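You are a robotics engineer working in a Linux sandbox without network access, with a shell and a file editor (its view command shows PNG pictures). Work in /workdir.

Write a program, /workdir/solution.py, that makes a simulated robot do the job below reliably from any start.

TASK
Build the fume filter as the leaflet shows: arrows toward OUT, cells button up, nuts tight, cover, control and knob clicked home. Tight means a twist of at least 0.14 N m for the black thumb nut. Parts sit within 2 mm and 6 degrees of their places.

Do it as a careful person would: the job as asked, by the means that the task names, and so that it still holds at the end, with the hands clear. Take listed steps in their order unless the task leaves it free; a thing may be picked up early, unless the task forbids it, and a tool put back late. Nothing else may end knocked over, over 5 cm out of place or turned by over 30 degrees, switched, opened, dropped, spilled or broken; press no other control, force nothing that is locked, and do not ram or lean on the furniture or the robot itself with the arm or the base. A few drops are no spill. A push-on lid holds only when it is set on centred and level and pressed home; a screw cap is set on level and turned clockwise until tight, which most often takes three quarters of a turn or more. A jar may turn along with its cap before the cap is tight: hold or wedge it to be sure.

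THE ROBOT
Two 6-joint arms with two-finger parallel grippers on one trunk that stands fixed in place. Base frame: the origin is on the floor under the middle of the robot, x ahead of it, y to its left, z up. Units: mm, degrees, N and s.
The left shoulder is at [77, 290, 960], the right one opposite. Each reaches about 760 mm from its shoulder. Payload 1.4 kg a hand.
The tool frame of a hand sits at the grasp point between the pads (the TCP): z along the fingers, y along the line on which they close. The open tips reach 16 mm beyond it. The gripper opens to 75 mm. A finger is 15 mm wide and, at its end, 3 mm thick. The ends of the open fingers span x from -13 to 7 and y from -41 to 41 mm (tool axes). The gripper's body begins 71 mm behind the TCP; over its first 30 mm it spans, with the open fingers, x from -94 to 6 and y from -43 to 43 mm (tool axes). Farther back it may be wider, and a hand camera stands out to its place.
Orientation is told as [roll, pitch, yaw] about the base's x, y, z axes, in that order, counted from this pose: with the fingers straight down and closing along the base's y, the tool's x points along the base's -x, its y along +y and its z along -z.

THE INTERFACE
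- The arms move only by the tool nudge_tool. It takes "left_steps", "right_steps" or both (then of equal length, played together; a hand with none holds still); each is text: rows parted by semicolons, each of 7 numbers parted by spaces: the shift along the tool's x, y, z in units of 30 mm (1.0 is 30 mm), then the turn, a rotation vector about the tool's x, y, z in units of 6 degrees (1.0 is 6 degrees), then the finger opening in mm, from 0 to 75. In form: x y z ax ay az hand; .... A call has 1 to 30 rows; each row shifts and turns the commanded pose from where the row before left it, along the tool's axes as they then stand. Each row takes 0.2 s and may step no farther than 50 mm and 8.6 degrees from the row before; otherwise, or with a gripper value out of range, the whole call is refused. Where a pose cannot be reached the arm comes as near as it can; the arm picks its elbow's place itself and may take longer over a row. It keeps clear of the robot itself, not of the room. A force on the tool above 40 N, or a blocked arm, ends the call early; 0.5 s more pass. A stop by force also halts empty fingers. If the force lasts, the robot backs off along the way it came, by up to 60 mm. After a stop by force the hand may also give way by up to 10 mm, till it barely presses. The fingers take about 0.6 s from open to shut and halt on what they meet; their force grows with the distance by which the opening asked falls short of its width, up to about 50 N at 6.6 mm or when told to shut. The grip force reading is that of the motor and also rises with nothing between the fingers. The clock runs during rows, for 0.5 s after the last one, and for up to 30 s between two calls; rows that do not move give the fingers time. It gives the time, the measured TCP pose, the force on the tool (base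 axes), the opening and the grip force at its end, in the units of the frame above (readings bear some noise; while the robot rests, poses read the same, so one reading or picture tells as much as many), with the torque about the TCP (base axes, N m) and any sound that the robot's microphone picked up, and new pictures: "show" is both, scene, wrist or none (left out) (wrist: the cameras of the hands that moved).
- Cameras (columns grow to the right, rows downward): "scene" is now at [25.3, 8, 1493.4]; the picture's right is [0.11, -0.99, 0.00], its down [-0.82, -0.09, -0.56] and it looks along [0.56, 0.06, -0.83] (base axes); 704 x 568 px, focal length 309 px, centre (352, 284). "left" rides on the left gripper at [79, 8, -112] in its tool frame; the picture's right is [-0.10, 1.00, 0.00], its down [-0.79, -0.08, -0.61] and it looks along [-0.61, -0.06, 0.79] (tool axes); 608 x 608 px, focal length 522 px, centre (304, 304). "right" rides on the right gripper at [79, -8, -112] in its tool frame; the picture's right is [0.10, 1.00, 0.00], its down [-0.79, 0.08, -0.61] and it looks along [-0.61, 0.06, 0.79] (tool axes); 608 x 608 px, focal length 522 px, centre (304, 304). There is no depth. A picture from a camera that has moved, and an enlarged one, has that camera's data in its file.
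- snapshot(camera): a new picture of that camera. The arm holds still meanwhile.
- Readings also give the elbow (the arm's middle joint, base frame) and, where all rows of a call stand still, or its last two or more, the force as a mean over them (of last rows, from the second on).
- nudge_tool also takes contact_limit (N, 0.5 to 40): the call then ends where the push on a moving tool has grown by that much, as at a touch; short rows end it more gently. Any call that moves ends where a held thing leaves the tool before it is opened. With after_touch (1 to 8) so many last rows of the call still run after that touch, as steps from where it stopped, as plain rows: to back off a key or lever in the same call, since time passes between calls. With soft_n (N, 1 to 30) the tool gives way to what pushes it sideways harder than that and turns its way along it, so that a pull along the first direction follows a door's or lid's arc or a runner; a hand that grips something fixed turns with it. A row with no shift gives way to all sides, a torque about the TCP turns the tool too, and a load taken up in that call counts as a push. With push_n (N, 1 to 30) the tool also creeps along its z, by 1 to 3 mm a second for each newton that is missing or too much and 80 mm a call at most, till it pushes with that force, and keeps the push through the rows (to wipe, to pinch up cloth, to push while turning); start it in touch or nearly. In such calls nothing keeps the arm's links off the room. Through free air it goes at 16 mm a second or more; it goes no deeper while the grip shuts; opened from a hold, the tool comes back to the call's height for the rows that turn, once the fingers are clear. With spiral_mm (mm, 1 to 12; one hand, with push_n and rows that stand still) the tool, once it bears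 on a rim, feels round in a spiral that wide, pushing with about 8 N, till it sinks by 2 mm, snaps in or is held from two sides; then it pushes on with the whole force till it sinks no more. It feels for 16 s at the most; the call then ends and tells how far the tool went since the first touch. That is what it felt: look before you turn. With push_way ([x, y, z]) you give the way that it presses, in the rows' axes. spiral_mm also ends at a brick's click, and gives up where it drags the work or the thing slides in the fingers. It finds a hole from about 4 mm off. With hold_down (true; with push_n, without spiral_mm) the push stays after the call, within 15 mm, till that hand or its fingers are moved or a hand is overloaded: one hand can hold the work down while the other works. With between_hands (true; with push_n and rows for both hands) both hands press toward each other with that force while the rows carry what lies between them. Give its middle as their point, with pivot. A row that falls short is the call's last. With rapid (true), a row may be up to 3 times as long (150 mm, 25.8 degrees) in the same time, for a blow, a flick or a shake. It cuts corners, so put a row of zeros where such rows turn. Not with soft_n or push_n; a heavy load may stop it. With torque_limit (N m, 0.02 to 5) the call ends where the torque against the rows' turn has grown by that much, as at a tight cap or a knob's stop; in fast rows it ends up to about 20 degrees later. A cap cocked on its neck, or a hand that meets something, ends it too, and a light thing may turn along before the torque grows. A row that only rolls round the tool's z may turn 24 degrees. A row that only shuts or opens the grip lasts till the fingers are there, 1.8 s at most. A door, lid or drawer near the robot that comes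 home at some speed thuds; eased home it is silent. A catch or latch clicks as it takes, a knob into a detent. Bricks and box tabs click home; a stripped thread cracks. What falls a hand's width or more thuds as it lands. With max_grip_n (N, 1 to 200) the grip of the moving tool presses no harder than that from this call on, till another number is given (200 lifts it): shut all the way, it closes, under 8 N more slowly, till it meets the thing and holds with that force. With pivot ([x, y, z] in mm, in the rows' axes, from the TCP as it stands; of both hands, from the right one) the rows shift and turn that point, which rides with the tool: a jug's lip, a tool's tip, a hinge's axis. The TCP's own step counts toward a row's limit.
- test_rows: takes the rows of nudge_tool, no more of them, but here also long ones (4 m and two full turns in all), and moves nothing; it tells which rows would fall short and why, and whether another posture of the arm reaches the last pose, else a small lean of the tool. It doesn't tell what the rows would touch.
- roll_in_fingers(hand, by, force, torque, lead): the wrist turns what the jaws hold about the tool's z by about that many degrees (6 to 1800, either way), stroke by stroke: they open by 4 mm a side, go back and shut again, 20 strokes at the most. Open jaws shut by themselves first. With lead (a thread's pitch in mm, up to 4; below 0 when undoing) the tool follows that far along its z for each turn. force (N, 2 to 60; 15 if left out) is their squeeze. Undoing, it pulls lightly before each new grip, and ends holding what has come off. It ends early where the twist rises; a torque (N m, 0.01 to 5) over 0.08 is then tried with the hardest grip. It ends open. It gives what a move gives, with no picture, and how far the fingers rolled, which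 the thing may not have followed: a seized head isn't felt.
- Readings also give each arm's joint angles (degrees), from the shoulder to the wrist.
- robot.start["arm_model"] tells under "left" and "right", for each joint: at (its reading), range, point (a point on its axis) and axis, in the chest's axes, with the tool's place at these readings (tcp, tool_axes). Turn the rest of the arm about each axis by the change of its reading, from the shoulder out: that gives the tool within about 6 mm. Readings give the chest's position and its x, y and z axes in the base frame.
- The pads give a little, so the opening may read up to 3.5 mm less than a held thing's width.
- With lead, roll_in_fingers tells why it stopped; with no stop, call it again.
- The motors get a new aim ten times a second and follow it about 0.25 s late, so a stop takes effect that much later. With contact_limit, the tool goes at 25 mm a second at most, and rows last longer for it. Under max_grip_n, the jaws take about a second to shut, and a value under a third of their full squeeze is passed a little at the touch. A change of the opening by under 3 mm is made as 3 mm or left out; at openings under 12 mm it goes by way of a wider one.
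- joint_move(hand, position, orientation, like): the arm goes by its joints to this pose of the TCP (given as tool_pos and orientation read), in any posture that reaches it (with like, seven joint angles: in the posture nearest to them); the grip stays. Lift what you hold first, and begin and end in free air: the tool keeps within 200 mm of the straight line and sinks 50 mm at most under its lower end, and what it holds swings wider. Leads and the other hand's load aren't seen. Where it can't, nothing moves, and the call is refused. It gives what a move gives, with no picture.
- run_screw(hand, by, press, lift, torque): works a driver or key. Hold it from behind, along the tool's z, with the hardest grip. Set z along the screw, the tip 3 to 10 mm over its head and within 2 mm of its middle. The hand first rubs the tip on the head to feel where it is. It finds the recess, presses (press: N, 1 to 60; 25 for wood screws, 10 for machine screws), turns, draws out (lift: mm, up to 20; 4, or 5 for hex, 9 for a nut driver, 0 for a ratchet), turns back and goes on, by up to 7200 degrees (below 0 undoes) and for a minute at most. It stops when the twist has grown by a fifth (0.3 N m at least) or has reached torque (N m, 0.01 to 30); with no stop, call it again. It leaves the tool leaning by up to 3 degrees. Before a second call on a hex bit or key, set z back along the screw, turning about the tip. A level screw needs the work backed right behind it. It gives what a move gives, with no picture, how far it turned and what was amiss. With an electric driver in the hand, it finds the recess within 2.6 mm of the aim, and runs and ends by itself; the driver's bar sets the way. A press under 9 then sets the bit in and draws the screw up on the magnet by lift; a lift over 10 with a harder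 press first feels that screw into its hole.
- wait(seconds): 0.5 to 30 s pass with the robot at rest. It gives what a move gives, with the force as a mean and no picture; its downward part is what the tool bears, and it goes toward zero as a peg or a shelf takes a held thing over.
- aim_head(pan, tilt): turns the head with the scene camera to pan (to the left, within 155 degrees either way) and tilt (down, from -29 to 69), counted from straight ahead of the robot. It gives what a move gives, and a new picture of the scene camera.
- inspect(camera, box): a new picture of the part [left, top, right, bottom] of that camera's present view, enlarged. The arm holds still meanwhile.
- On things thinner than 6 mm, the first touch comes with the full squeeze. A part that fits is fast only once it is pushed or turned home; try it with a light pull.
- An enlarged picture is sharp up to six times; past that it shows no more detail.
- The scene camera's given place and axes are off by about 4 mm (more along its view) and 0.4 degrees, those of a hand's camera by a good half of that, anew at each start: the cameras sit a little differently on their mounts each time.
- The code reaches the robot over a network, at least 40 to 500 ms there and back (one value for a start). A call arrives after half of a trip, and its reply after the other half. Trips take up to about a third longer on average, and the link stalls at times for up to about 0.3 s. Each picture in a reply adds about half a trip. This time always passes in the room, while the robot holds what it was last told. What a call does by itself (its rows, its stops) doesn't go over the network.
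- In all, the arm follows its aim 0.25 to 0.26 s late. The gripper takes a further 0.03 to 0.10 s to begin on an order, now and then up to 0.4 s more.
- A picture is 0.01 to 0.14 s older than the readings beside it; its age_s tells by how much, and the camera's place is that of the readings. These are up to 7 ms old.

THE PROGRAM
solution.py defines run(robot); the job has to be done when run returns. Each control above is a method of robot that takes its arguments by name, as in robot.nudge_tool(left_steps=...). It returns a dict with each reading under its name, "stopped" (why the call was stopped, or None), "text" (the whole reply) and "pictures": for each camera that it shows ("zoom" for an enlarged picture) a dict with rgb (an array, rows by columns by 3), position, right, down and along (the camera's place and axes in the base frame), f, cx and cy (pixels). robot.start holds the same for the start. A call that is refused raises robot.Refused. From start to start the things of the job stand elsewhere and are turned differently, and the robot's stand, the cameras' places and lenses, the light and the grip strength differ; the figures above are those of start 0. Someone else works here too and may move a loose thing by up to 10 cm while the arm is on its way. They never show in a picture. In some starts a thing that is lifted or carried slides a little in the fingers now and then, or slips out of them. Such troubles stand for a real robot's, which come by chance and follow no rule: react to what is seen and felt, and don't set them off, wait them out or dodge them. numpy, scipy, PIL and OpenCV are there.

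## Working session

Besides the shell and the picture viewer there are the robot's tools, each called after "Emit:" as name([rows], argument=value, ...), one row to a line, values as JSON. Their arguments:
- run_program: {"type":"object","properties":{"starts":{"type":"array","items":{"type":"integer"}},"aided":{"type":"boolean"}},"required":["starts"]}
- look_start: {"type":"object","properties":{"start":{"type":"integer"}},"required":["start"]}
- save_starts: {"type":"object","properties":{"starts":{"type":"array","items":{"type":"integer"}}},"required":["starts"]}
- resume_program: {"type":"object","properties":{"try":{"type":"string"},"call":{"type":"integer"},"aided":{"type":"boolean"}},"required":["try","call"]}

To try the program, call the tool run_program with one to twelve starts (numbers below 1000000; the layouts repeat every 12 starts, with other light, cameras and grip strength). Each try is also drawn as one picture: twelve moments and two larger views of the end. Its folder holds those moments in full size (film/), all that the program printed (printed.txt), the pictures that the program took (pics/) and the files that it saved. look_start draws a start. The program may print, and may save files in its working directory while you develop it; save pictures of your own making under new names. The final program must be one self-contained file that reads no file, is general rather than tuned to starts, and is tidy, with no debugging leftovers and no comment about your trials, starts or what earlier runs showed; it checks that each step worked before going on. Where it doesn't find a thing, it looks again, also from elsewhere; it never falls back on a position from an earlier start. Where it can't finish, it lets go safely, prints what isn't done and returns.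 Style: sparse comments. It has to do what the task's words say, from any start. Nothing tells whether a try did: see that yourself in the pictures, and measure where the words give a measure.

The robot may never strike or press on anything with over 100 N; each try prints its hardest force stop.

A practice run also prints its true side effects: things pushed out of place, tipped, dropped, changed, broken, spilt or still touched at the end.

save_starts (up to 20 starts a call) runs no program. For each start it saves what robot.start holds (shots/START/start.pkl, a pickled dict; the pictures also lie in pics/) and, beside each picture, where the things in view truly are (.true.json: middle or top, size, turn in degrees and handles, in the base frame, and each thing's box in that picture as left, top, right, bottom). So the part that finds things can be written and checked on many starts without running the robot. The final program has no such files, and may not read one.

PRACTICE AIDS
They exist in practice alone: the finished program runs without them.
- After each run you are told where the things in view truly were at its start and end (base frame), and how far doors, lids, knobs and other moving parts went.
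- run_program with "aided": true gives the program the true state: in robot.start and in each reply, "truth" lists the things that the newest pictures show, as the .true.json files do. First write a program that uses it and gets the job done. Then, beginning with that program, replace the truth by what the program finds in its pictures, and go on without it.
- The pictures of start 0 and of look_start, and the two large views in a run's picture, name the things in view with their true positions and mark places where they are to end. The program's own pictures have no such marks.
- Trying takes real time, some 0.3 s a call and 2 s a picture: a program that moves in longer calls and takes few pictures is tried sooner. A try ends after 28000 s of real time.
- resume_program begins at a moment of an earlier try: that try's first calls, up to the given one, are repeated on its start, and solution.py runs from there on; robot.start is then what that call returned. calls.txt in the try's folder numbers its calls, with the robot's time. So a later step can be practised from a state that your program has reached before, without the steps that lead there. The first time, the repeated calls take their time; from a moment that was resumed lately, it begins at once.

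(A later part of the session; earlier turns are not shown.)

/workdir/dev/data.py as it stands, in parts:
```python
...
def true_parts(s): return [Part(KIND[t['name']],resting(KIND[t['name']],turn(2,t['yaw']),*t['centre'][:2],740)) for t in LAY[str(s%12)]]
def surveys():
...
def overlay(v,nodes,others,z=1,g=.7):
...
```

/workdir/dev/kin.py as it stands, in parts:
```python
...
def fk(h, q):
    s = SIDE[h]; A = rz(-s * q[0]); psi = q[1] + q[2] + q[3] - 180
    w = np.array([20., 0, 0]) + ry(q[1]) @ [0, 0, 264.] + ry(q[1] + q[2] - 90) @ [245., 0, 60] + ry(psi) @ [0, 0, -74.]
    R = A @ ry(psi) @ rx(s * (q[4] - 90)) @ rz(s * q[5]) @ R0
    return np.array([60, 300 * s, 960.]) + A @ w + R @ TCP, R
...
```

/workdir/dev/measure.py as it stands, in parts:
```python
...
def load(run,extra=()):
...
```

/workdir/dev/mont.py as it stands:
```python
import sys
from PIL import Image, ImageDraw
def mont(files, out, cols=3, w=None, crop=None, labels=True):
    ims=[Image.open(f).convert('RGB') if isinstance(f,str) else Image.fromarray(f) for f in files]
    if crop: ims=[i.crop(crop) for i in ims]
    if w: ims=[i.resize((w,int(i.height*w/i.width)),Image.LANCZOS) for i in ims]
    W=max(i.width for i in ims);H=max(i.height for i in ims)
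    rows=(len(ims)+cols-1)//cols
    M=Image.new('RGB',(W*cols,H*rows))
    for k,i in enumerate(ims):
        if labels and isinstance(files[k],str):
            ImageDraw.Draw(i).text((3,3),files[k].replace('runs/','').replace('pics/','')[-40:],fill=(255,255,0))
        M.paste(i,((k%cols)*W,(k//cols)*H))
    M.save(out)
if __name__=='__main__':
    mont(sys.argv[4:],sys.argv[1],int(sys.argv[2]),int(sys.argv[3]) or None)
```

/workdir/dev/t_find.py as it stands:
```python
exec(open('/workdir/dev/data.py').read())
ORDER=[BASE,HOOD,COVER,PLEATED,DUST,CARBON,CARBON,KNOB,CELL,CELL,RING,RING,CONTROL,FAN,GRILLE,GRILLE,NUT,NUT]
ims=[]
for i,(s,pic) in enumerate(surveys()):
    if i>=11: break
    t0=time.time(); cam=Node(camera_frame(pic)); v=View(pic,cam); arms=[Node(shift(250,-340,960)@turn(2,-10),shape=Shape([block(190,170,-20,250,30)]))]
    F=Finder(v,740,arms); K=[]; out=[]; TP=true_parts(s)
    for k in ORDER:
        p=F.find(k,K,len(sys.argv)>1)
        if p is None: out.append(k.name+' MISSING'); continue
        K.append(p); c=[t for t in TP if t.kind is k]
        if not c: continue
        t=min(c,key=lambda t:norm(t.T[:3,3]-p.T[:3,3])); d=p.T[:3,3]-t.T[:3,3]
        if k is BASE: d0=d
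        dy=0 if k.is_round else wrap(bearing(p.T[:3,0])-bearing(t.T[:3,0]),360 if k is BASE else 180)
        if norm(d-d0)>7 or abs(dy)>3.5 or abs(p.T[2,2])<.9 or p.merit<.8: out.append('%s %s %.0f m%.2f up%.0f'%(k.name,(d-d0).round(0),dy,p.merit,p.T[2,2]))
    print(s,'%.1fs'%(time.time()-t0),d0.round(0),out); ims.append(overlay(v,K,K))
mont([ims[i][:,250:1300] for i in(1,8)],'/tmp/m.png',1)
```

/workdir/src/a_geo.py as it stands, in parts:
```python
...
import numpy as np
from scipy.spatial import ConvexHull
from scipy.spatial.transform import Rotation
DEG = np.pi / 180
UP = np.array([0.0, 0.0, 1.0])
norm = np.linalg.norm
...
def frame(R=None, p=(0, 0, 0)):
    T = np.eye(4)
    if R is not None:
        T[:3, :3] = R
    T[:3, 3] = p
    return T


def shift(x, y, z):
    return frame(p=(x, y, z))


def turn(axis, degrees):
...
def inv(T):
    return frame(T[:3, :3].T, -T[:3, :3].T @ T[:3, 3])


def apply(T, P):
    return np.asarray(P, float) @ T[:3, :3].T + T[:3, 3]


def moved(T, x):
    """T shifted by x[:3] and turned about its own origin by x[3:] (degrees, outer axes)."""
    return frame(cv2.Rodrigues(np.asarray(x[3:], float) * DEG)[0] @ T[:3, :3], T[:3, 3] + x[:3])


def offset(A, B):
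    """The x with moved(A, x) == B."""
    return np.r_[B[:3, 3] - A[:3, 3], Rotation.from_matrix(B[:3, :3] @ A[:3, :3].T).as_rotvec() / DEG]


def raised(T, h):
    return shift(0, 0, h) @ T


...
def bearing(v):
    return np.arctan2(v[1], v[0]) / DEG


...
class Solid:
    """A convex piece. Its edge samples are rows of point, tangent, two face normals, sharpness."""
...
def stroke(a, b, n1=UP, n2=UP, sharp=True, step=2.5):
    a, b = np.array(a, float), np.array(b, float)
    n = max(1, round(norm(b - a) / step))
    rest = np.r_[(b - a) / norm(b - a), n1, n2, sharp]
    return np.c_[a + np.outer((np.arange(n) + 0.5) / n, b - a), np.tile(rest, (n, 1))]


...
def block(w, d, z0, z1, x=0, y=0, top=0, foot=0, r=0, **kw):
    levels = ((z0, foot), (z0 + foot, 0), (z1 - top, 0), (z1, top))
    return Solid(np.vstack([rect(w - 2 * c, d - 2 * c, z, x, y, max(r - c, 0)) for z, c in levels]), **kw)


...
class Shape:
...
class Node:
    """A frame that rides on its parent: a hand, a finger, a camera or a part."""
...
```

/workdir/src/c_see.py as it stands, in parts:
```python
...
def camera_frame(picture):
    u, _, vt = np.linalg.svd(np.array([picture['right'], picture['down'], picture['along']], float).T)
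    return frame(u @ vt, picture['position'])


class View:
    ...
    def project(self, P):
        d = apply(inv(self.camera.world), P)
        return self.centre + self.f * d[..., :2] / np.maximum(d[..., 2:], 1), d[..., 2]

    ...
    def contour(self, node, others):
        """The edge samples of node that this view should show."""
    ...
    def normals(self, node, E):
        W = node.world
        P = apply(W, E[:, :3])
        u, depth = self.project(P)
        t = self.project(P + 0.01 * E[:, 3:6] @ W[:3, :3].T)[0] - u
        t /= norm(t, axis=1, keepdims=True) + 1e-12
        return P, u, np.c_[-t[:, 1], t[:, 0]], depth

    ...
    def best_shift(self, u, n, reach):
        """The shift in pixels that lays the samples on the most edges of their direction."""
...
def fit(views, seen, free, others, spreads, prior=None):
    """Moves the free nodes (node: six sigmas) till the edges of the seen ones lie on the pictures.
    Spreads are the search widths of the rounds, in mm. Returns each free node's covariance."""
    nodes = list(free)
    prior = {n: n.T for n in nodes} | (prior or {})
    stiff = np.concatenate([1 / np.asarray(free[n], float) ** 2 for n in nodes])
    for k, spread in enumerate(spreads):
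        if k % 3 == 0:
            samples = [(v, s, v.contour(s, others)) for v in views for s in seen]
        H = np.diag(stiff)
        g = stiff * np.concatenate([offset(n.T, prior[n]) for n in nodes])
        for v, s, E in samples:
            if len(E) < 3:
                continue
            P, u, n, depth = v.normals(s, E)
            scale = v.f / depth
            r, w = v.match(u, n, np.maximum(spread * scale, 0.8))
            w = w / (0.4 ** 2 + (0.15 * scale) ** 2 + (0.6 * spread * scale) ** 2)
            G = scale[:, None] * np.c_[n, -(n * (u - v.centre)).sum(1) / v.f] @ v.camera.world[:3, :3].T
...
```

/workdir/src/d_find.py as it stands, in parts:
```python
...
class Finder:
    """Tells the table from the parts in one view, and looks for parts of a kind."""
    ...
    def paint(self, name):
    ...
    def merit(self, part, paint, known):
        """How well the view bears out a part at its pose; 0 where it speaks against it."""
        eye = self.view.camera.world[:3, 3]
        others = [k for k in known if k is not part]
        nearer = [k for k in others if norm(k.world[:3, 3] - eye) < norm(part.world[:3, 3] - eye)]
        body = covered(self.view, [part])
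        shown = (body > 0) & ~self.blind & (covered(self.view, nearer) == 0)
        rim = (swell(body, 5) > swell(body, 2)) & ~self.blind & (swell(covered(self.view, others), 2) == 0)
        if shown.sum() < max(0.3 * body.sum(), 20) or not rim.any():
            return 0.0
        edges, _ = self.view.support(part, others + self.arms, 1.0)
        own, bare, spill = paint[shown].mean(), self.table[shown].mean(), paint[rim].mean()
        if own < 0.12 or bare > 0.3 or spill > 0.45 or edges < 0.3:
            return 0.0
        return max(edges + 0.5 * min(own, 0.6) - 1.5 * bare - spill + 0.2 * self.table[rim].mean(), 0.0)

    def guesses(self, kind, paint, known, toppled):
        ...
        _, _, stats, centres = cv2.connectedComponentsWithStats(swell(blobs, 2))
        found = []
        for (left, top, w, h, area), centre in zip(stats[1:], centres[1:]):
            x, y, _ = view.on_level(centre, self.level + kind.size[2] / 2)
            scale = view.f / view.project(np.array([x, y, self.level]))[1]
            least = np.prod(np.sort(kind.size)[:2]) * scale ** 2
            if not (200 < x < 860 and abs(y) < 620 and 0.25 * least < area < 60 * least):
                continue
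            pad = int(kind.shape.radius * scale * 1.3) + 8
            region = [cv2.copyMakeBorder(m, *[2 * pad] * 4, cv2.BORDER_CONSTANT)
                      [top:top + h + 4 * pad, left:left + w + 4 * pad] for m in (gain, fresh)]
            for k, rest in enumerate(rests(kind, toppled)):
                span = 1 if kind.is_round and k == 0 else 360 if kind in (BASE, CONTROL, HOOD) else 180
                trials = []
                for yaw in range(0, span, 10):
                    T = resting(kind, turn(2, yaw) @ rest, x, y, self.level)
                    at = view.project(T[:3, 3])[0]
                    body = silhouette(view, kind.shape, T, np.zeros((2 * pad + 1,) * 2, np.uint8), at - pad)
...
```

View /tmp/m.png

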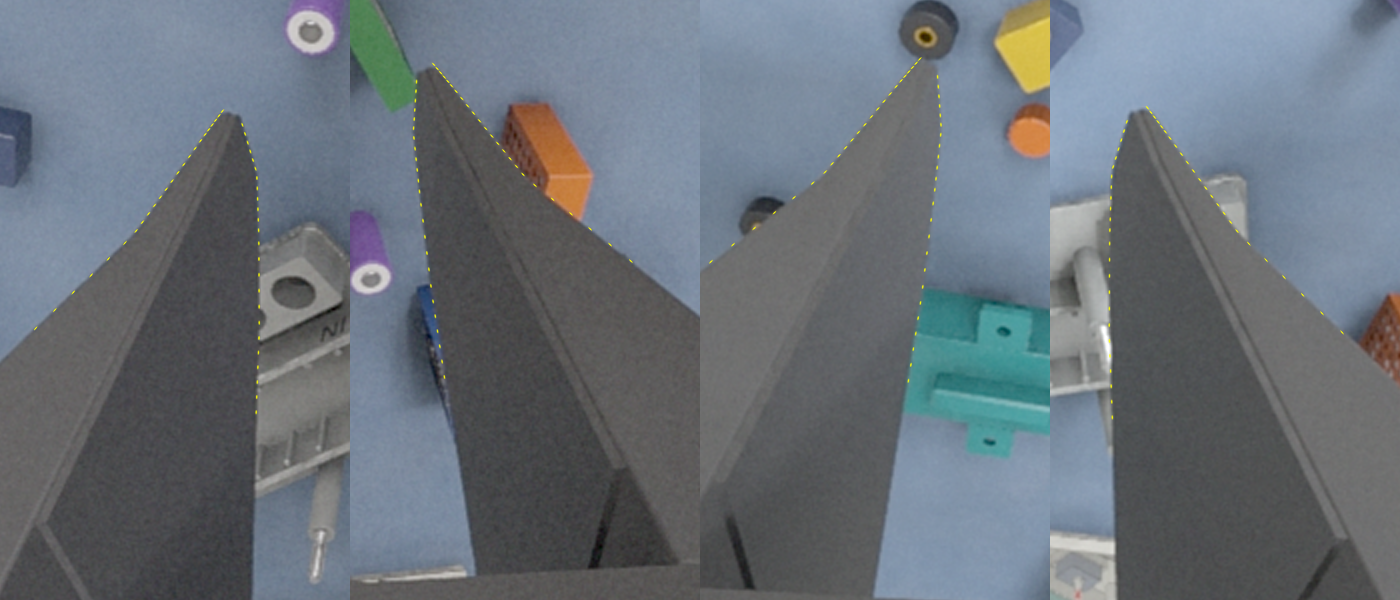

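```bash
cd /workdir
cat > src/e_arm.py <<'E'
# ---------------------------------------------------------------- the arms

DOWN = np.diag([-1.0, 1.0, -1.0, 1.0])
TOOL = DOWN @ shift(44, 0, 166.3)
LIMITS = np.array([[-70, -30, 26, -80, 12, -112], [95, 100, 150, 84, 168, 112]])
TIP = 16
# joint zeros, tool mount, stand, sag of the joints that bear weight, and what holds only near the last look
ERRORS = np.r_[[1.5] * 6, [2.0] * 3, [0.5] * 3, [6.0] * 3, [0.5] * 3, [1.5] * 4, [1.2] * 3, [0.3] * 3]


def finger_shape(s):
    cuts = ((TIP, -6, 3), (-13, -28, 7.5), (-34, -52, 16), (-44, -66, 20), (-65, -66, 20))
    return Shape([Solid([(x, s * y, z) for z, back, t in piece for x in (back, 7) for y in (0, t)], step=3)
                  for piece in (cuts[:2], cuts[1:])])


def finger_outline(s):
    inner = [(4.5, 0, 15), (-4.9, 0, 15), (-11.5, 0, 8.2), (-20.4, 0, -2.8), (-27, 0, -13.8)]
    outer = [(6.5, s * y, z) for y, z in ((2, 15.2), (3.4, 8.2), (5.3, -2.8), (7.2, -12.8), (14.3, -29.8))]
    shape = finger_shape(s)
    shape.solids = []
    shape.edges = np.vstack([stroke(a, b, -UP, -UP, step=1.5) for line in (inner, outer)
                             for a, b in zip(line, line[1:])])
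    return shape


FINGERS = [finger_shape(s) for s in (1, -1)]
PALM = Shape([block(101, 116, -85, -65, -43.5, step=6), block(68, 68, -200, -85, -44, step=6)])
CAMERA = Shape([block(44, 44, -32, -1, step=5)])


def links(sign, q):
    T, out = shift(60, 300 * sign, 960), []
    for step, axis, a in (((0, 0, 0), 2, -sign * q[0]), ((20, 0, 0), 1, q[1]), ((0, 0, 264), 1, q[2] - 90),
                          ((245, 0, 60), 1, q[3] - 90), ((0, 0, -74), 0, sign * (q[4] - 90)),
                          ((0, 0, 0), 2, sign * q[5])):
        T = T @ shift(*step) @ turn(axis, a)
        out.append(T)
    return out


def forward(sign, q):
    return links(sign, q)[-1] @ TOOL


def backward(sign, T):
    """Joint angles for a tool pose, with the elbow stretched where it is out of reach."""
    W = T @ inv(TOOL)
    w = W[:3, 3] - (60, 300 * sign, 960)
    swing = bearing(w)
    M = turn(2, -swing) @ W
    pitch = np.arctan2(M[0, 2], M[2, 2])
    x, z = np.hypot(*w[:2]) - 20 + 74 * np.sin(pitch), w[2] + 74 * np.cos(pitch)
    fore = np.hypot(245, 60)
    bend = np.arccos(np.clip((x * x + z * z - 264 ** 2 - fore ** 2) / (2 * 264 * fore), -1, 1))
    shoulder = np.arctan2(x, z) - np.arctan2(fore * np.sin(bend), 264 + fore * np.cos(bend))
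    elbow = bend + np.arctan2(60, 245)
    return np.array([-sign * swing * DEG, shoulder, elbow, pitch + np.pi - shoulder - elbow,
                     np.pi / 2 - sign * np.arcsin(np.clip(M[1, 2], -1, 1)),
                     sign * np.arctan2(M[1, 0], M[1, 1])]) / DEG


def jacobian(sign, q, point):
    """Shift of the point (mm) and turn (degrees) for a degree of each joint."""
    frames = links(sign, q)
    axes = np.array([s * T[:3, k] for T, k, s in zip(frames, (2, 1, 1, 1, 0, 2), (-sign, 1, 1, 1, sign, sign))])
    return np.r_[DEG * np.cross(axes, point - np.array([T[:3, 3] for T in frames])).T, axes.T]


def within(q, margin=0):
    return ((q > LIMITS[0] + margin) & (q < LIMITS[1] - margin)).all()


class Arm:
    """Poses given to an arm are true ones: it learns how its readings err and how its joints lag."""

    def __init__(self, robot, side):
        self.robot, self.side, self.sign = robot, side, 1 if side == 'left' else -1
        self.hand = Node(np.eye(4), None, PALM, 2)
        self.fingers = [Node(np.eye(4), self.hand, shape, 1) for shape in FINGERS]
        self.error, self.doubt, self.last_look = np.zeros(len(ERRORS)), np.diag(ERRORS ** 2), np.zeros(6)
        self.sag = np.array([0, 0.35, -0.2, 0.1, 0, 0])
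        self.play = np.array([0.4, 1.4, 0.65, 0.65, 0.7, 0.6])
        self.load, self.force, self.sounds = None, 200, ''
        self.read(robot.start)
        self.aim, self.opening = self.reading, min(self.gap, 75)
        self.camera = Node(inv(self.reading) @ camera_frame(robot.start['pictures'][side]), self.hand, CAMERA)

    # what the readings mean

    def read(self, reply):
        self.reply = reply
        R = Rotation.from_euler('xyz', reply[self.side + '_orientation'], degrees=True).as_matrix()
        self.reading = frame(R, reply[self.side + '_tool_pos']) @ DOWN
        self.q, self.gap = backward(self.sign, self.reading), reply[self.side + '_opening']
        self.hand.T = self.pose(self.q)
        for s, finger in zip((1, -1), self.fingers):
            finger.T = shift(0, s * self.gap / 2, 0)

    def nearness(self, q):
        return np.exp(-(norm(q - self.last_look) / 40) ** 2)

    def error_map(self, q, near):
        T = forward(self.sign, q)
        J = jacobian(self.sign, q, T[:3, 3])
        stand = np.eye(6)
        stand[:3, 3:] = DEG * np.cross(np.eye(3), T[:3, 3] - (450, 0, 800)).T
        weight = -jacobian(self.sign, q, apply(T, (-30, 0, -110)))[2] / (DEG * np.array([1, 400, 250, 100, 100, 1]))
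        return np.c_[J, np.kron(np.eye(2), T[:3, :3]), stand, (J * weight)[:, 1:5], near * np.eye(6)]

    def misreading(self, q):
        return self.error_map(q, self.nearness(q)) @ self.error

    def pose(self, q):
        return moved(forward(self.sign, q), self.misreading(q))

    def joints(self, T, rounds=2):
        q = backward(self.sign, T)
        for _ in range(rounds):
            q = backward(self.sign, moved(T, -self.misreading(q)))
        return q

    def expect(self):
        """The covariance of the hand's pose before a look from here."""
        keep = np.r_[np.ones(len(ERRORS) - 6), [0.97 * self.nearness(self.q)] * 6]
        self.error, self.last_look = self.error * keep, self.q
        self.doubt = self.doubt * np.outer(keep, keep) + np.diag((1 - keep ** 2) * ERRORS ** 2)
        self.hand.T = self.pose(self.q)
        H = self.error_map(self.q, 1)
        return H @ self.doubt @ H.T

    def learn(self, covariance):
        """Takes the hand's pose as a look has just measured it."""
        H = self.error_map(self.q, 1)
        S = H @ self.doubt @ H.T
        gain = self.doubt @ H.T @ np.linalg.inv(S)
        self.error = self.error + gain @ (offset(self.reading, self.hand.T) - H @ self.error)
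        self.doubt = self.doubt - gain @ (S - covariance) @ gain.T

    def view(self, around=None, width=0):
        """A picture of the hand camera; enlarged, if a point and a width in mm are given."""
        if around is None:
            reply = self.robot.snapshot(camera=self.side)
            self.wide = View(reply['pictures'][self.side], self.camera)
            return self.wide
        u, depth = self.wide.project(around)
        half = np.clip(width / 2 * self.wide.f / depth, 55, 300)
        u = np.clip(u, half, self.wide.size - half)
        reply = self.robot.inspect(camera=self.side, box=np.r_[u - half, u + half].tolist())
        return View(reply['pictures']['zoom'], self.camera)

    def find_camera(self):
        """Measures how the camera sits on the hand, by the outline of the open fingers."""
        view, told = self.view(), self.camera.T
        edges = [Node(f.T, self.hand, finger_outline(s)) for s, f in zip((1, -1), self.fingers)]
        samples = [view.normals(e, view.contour(e, [])) for e in edges]
        miss, _ = view.best_shift(np.vstack([s[1] for s in samples]), np.vstack([s[2] for s in samples]), 28)
        self.camera.T = told @ shift(*(-miss * 140 / view.f), 0)
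        fit([view], edges, {self.camera: [2] * 3 + [0.2] * 3}, [], (1.5, 1.5, 1, 0.7, 0.5, 0.4), {self.camera: told})

    # the hand's room

    def body(self, T=None, opening=None):
        """The hand's pieces; at another pose and opening, if given."""
        if T is None:
            return self.fingers + [self.hand]
        return [Node(T @ shift(0, s * opening / 2, 0), shape=f) for s, f in zip((1, -1), FINGERS)] + [
            Node(T, shape=PALM), Node(T @ self.camera.T, shape=CAMERA)]

    def lowest(self, T):
        pieces = self.body(T, self.gap) + ([Node(T @ self.load.T, shape=self.load.shape)] if self.load else [])
        return min(apply(n.T, n.shape.corners)[:, 2].min() for n in pieces)

    def leaning(self, T):
        """Joint angles for T, with the hand leant outward as far as the reach demands."""
        for _ in range(30):
            q = self.joints(T, 1)
            if q[2] > LIMITS[0, 2] - 2 and q[3] < LIMITS[1, 3] + 1:
                break
            T = moved(T, np.r_[0, 0, 0, -2 * links(self.sign, q)[0][:3, 1]])
        return self.joints(T)

    # moving

    def call(self, name, **arguments):
        reply = getattr(self.robot, name)(**arguments)
        self.read(reply)
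        self.sounds += str(reply.get('sound', ''))
        if reply['stopped'] or name != 'nudge_tool' or {'push_n', 'soft_n'} & set(arguments):
            self.aim = self.reading
        return reply

    def send(self, aims, **options):
        """Plays commanded poses as rows. Tells whether all of them ran."""
        rows, last = [], self.aim
        for T in aims:
            x = offset(last, T)
            n = int(max(norm(x[:3]) / 45, norm(x[3:]) / 8)) + 1
            for k in range(n):
                A = moved(last, x * k / n)[:3, :3]
                rows.append((moved(last, x * (k + 1) / n), np.r_[x[:3] @ A / 30, x[3:] @ A / 6] / n))
            last = T
        for i in range(0, len(rows), 30):
            text = '; '.join(' '.join(f'{v:.5f}' for v in (*row, self.opening)) for _, row in rows[i:i + 30])
            self.aim = rows[i:i + 30][-1][0]
            if self.call('nudge_tool', **{self.side + '_steps': text}, **options)['stopped']:
                return False
        return True

    def glide(self, path, free=True, **options):
        """Follows joint waypoints, leading each joint by its lag, and ends with the joints at ease."""
        aims, last, way = [], self.q, np.zeros(6)
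        for q in path:
            step = q - last
            if (turned := np.sign(step) * (abs(step) > 0.12)).tolist() != way.tolist():
                way = turned
                aims.append(last - self.sag + way * self.play)
            n = int(abs(step).max() / 5) + 1
            aims += [last + step * (k + 1) / n - self.sag + way * self.play for k in range(n)]
            last = q
        done = self.send([forward(self.sign, q) for q in aims + aims[-1:] * 2], **options)
        if done and free:
            miss = np.clip(self.q - last, -0.6, 0.6) * (abs(step) > 0.8)
            self.sag = self.sag + 0.3 * miss
            self.play = np.maximum(self.play - 0.2 * way * miss, 0.2)
        return done

    def ease(self):
        self.send([forward(self.sign, self.q - self.sag)])

    def line(self, T, pace=15, **options):
        start = self.hand.T
        x = offset(start, T)
        n = int(max(norm(x[:3]) / pace, norm(x[3:]) / 5)) + 1
        return self.glide([self.leaning(moved(start, x * (k + 1) / n)) for k in range(n)], **options)

    def rise(self, h):
        return self.line(raised(self.hand.T, h), free=False)

    def travel(self, T, floor):
        """Goes over to T with nothing of the hand or its load lower than floor on the way."""
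        def aloft(A):
            return raised(A, max(floor - self.lowest(A), 0))

        if (h := floor - self.lowest(self.hand.T)) > 3:
            self.rise(h)
        start, end = self.q, self.leaning(aloft(T))
        n = int(abs(end - start).max() / 12) + 1
        self.glide([self.leaning(aloft(self.pose(start + (end - start) * (k + 1) / n))) for k in range(n)], False)

    def come_down(self, T, drop, **options):
        """Comes straight down on T. Each joint first takes up its play, so that it lands the same each time."""
        n = int(np.ceil(drop / 15))
        path = [self.leaning(raised(T, drop * k / n)) for k in range(n, -1, -1)]
        step = path[-1] - path[-2]
        way = np.where(abs(step) > 0.12, np.sign(step), (-1, 1, 1, -1, -1, -1))
        self.glide([path[0] - 2 * way, path[0]])
        return self.glide(path[1:], **options)

    def grip(self, opening, force=None):
        self.opening = float(np.clip(opening, 0, 75))
        self.force = force or self.force
        self.send([self.aim], max_grip_n=self.force)
        self.send([self.aim] * 2)

    def park(self, floor):
        self.travel(shift(250, 80 + 420 * self.sign, 960) @ turn(2, 10 + 20 * self.sign) @ DOWN, floor)

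E
python - <<'E'
s=open('/workdir/src/c_see.py').read()
s=s.replace('''    """Moves the free nodes (node: six sigmas) till the edges of the seen ones lie on the pictures.
    Spreads are the search widths of the rounds, in mm. Returns each free node's covariance."""''','''    """Moves the free nodes (node: six sigmas or a covariance) till the edges of the seen ones lie on the
    pictures. Spreads are the search widths of the rounds, in mm. Returns each free node's covariance."""''')
s=s.replace("""    stiff = np.concatenate([1 / np.asarray(free[n], float) ** 2 for n in nodes])
""","""    stiff = block_diag(*(np.linalg.inv(c if np.ndim(c) == 2 else np.diag(np.square(c))) for c in free.values()))
""")
s=s.replace("""        H = np.diag(stiff)
        g = stiff * np""","""        H = stiff.copy()
        g = stiff @ np""")
open('/workdir/src/c_see.py','w').write(s)
s=open('/workdir/src/a_geo.py').read()
s=s.replace("from scipy.spatial import ConvexHull","from scipy.linalg import block_diag\nfrom scipy.spatial import ConvexHull")
open('/workdir/src/a_geo.py','w').write(s)
s=open('/workdir/src/d_find.py').read()
s=s.replace("""            pad = int(kind.shape.radius * scale * 1.3) + 8
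""","""            if self.table[max(top - 4, 0):top + h + 4, max(left - 4, 0):left + w + 4].mean() < 0.08:
                continue
            pad = int(kind.shape.radius * scale * 1.3) + 8
""")
s=s.replace("if own < 0.12 or bare > 0.3 or spill > 0.45 or edges < 0.3:","if own < 0.12 or bare > 0.3 or spill > 0.45 or edges < 0.3 or self.table[rim].mean() < 0.15:")
open('/workdir/src/d_find.py','w').write(s)
E
sed -i 's/\[a-d\]_/[a-e]_/' dev/data.py; python dev/t_find.py; python - <<'E'
exec(open('/workdir/dev/data.py').read())
q=np.array([20,40,60,70,80,30.])
for s,h in((1,'left'),(-1,'right')):
    T=forward(s,q); p,R=kin.fk(h,q); print(abs(T-frame(R,p)).max(),backward(s,T)-q)
    J=jacobian(s,q,T[:3,3]); print(abs(J-np.array([offset(T,forward(s,q+1e-4*e))*1e4 for e in np.eye(6)]).T).max())
t=time.time(); [backward(1,T) for _ in range(100)]; print(time.time()-t)
t=time.time(); [jacobian(1,q,T[:3,3]) for _ in range(100)]; print(time.time()-t)
E
```

```text
12 4.4s [ 0. -1. -0.] []
13 3.9s [ 2. -0.  0.] ['grille [-0.  2. -0.] -0 m0.78 up1']
14 4.0s [2. 2. 0.] []
15 4.9s [-4.  8. -0.] []
16 4.4s [ 0.  7. -0.] []
17 4.3s [ 7.  6. -0.] []
18 3.5s [10.  1.  0.] ['thumb nut MISSING']
19 5.2s [-8.  0. -0.] []
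20 4.6s [10. -1.  0.] []
21 4.5s [-5.  0. -0.] []
23 4.3s [ 7. -4. -0.] ['fan [2. 0. 0.] 5 m0.79 up1']
2.2737367544323206e-13 [-0.  0.  0. -0.  0. -0.]
6.09897347247923e-06
2.2737367544323206e-13 [-0.  0.  0. -0.  0. -0.]
6.09897347247923e-06
0.003666400909423828
0.00785064697265625
```

```bash
cd /workdir; python - <<'E'
exec(open('/workdir/dev/data.py').read())
for s,pic in surveys():
    if s==18: break
v=View(pic,Node(camera_frame(pic))); F=Finder(v,740,[])
mont([overlay(v,true_parts(s),[])[:,700:],(np.dstack([F.paint('black'),F.table,F.table*0])*255).astype(np.uint8)[:,700:]],'/tmp/m.png',2)
E
```

```text
(no output)
```

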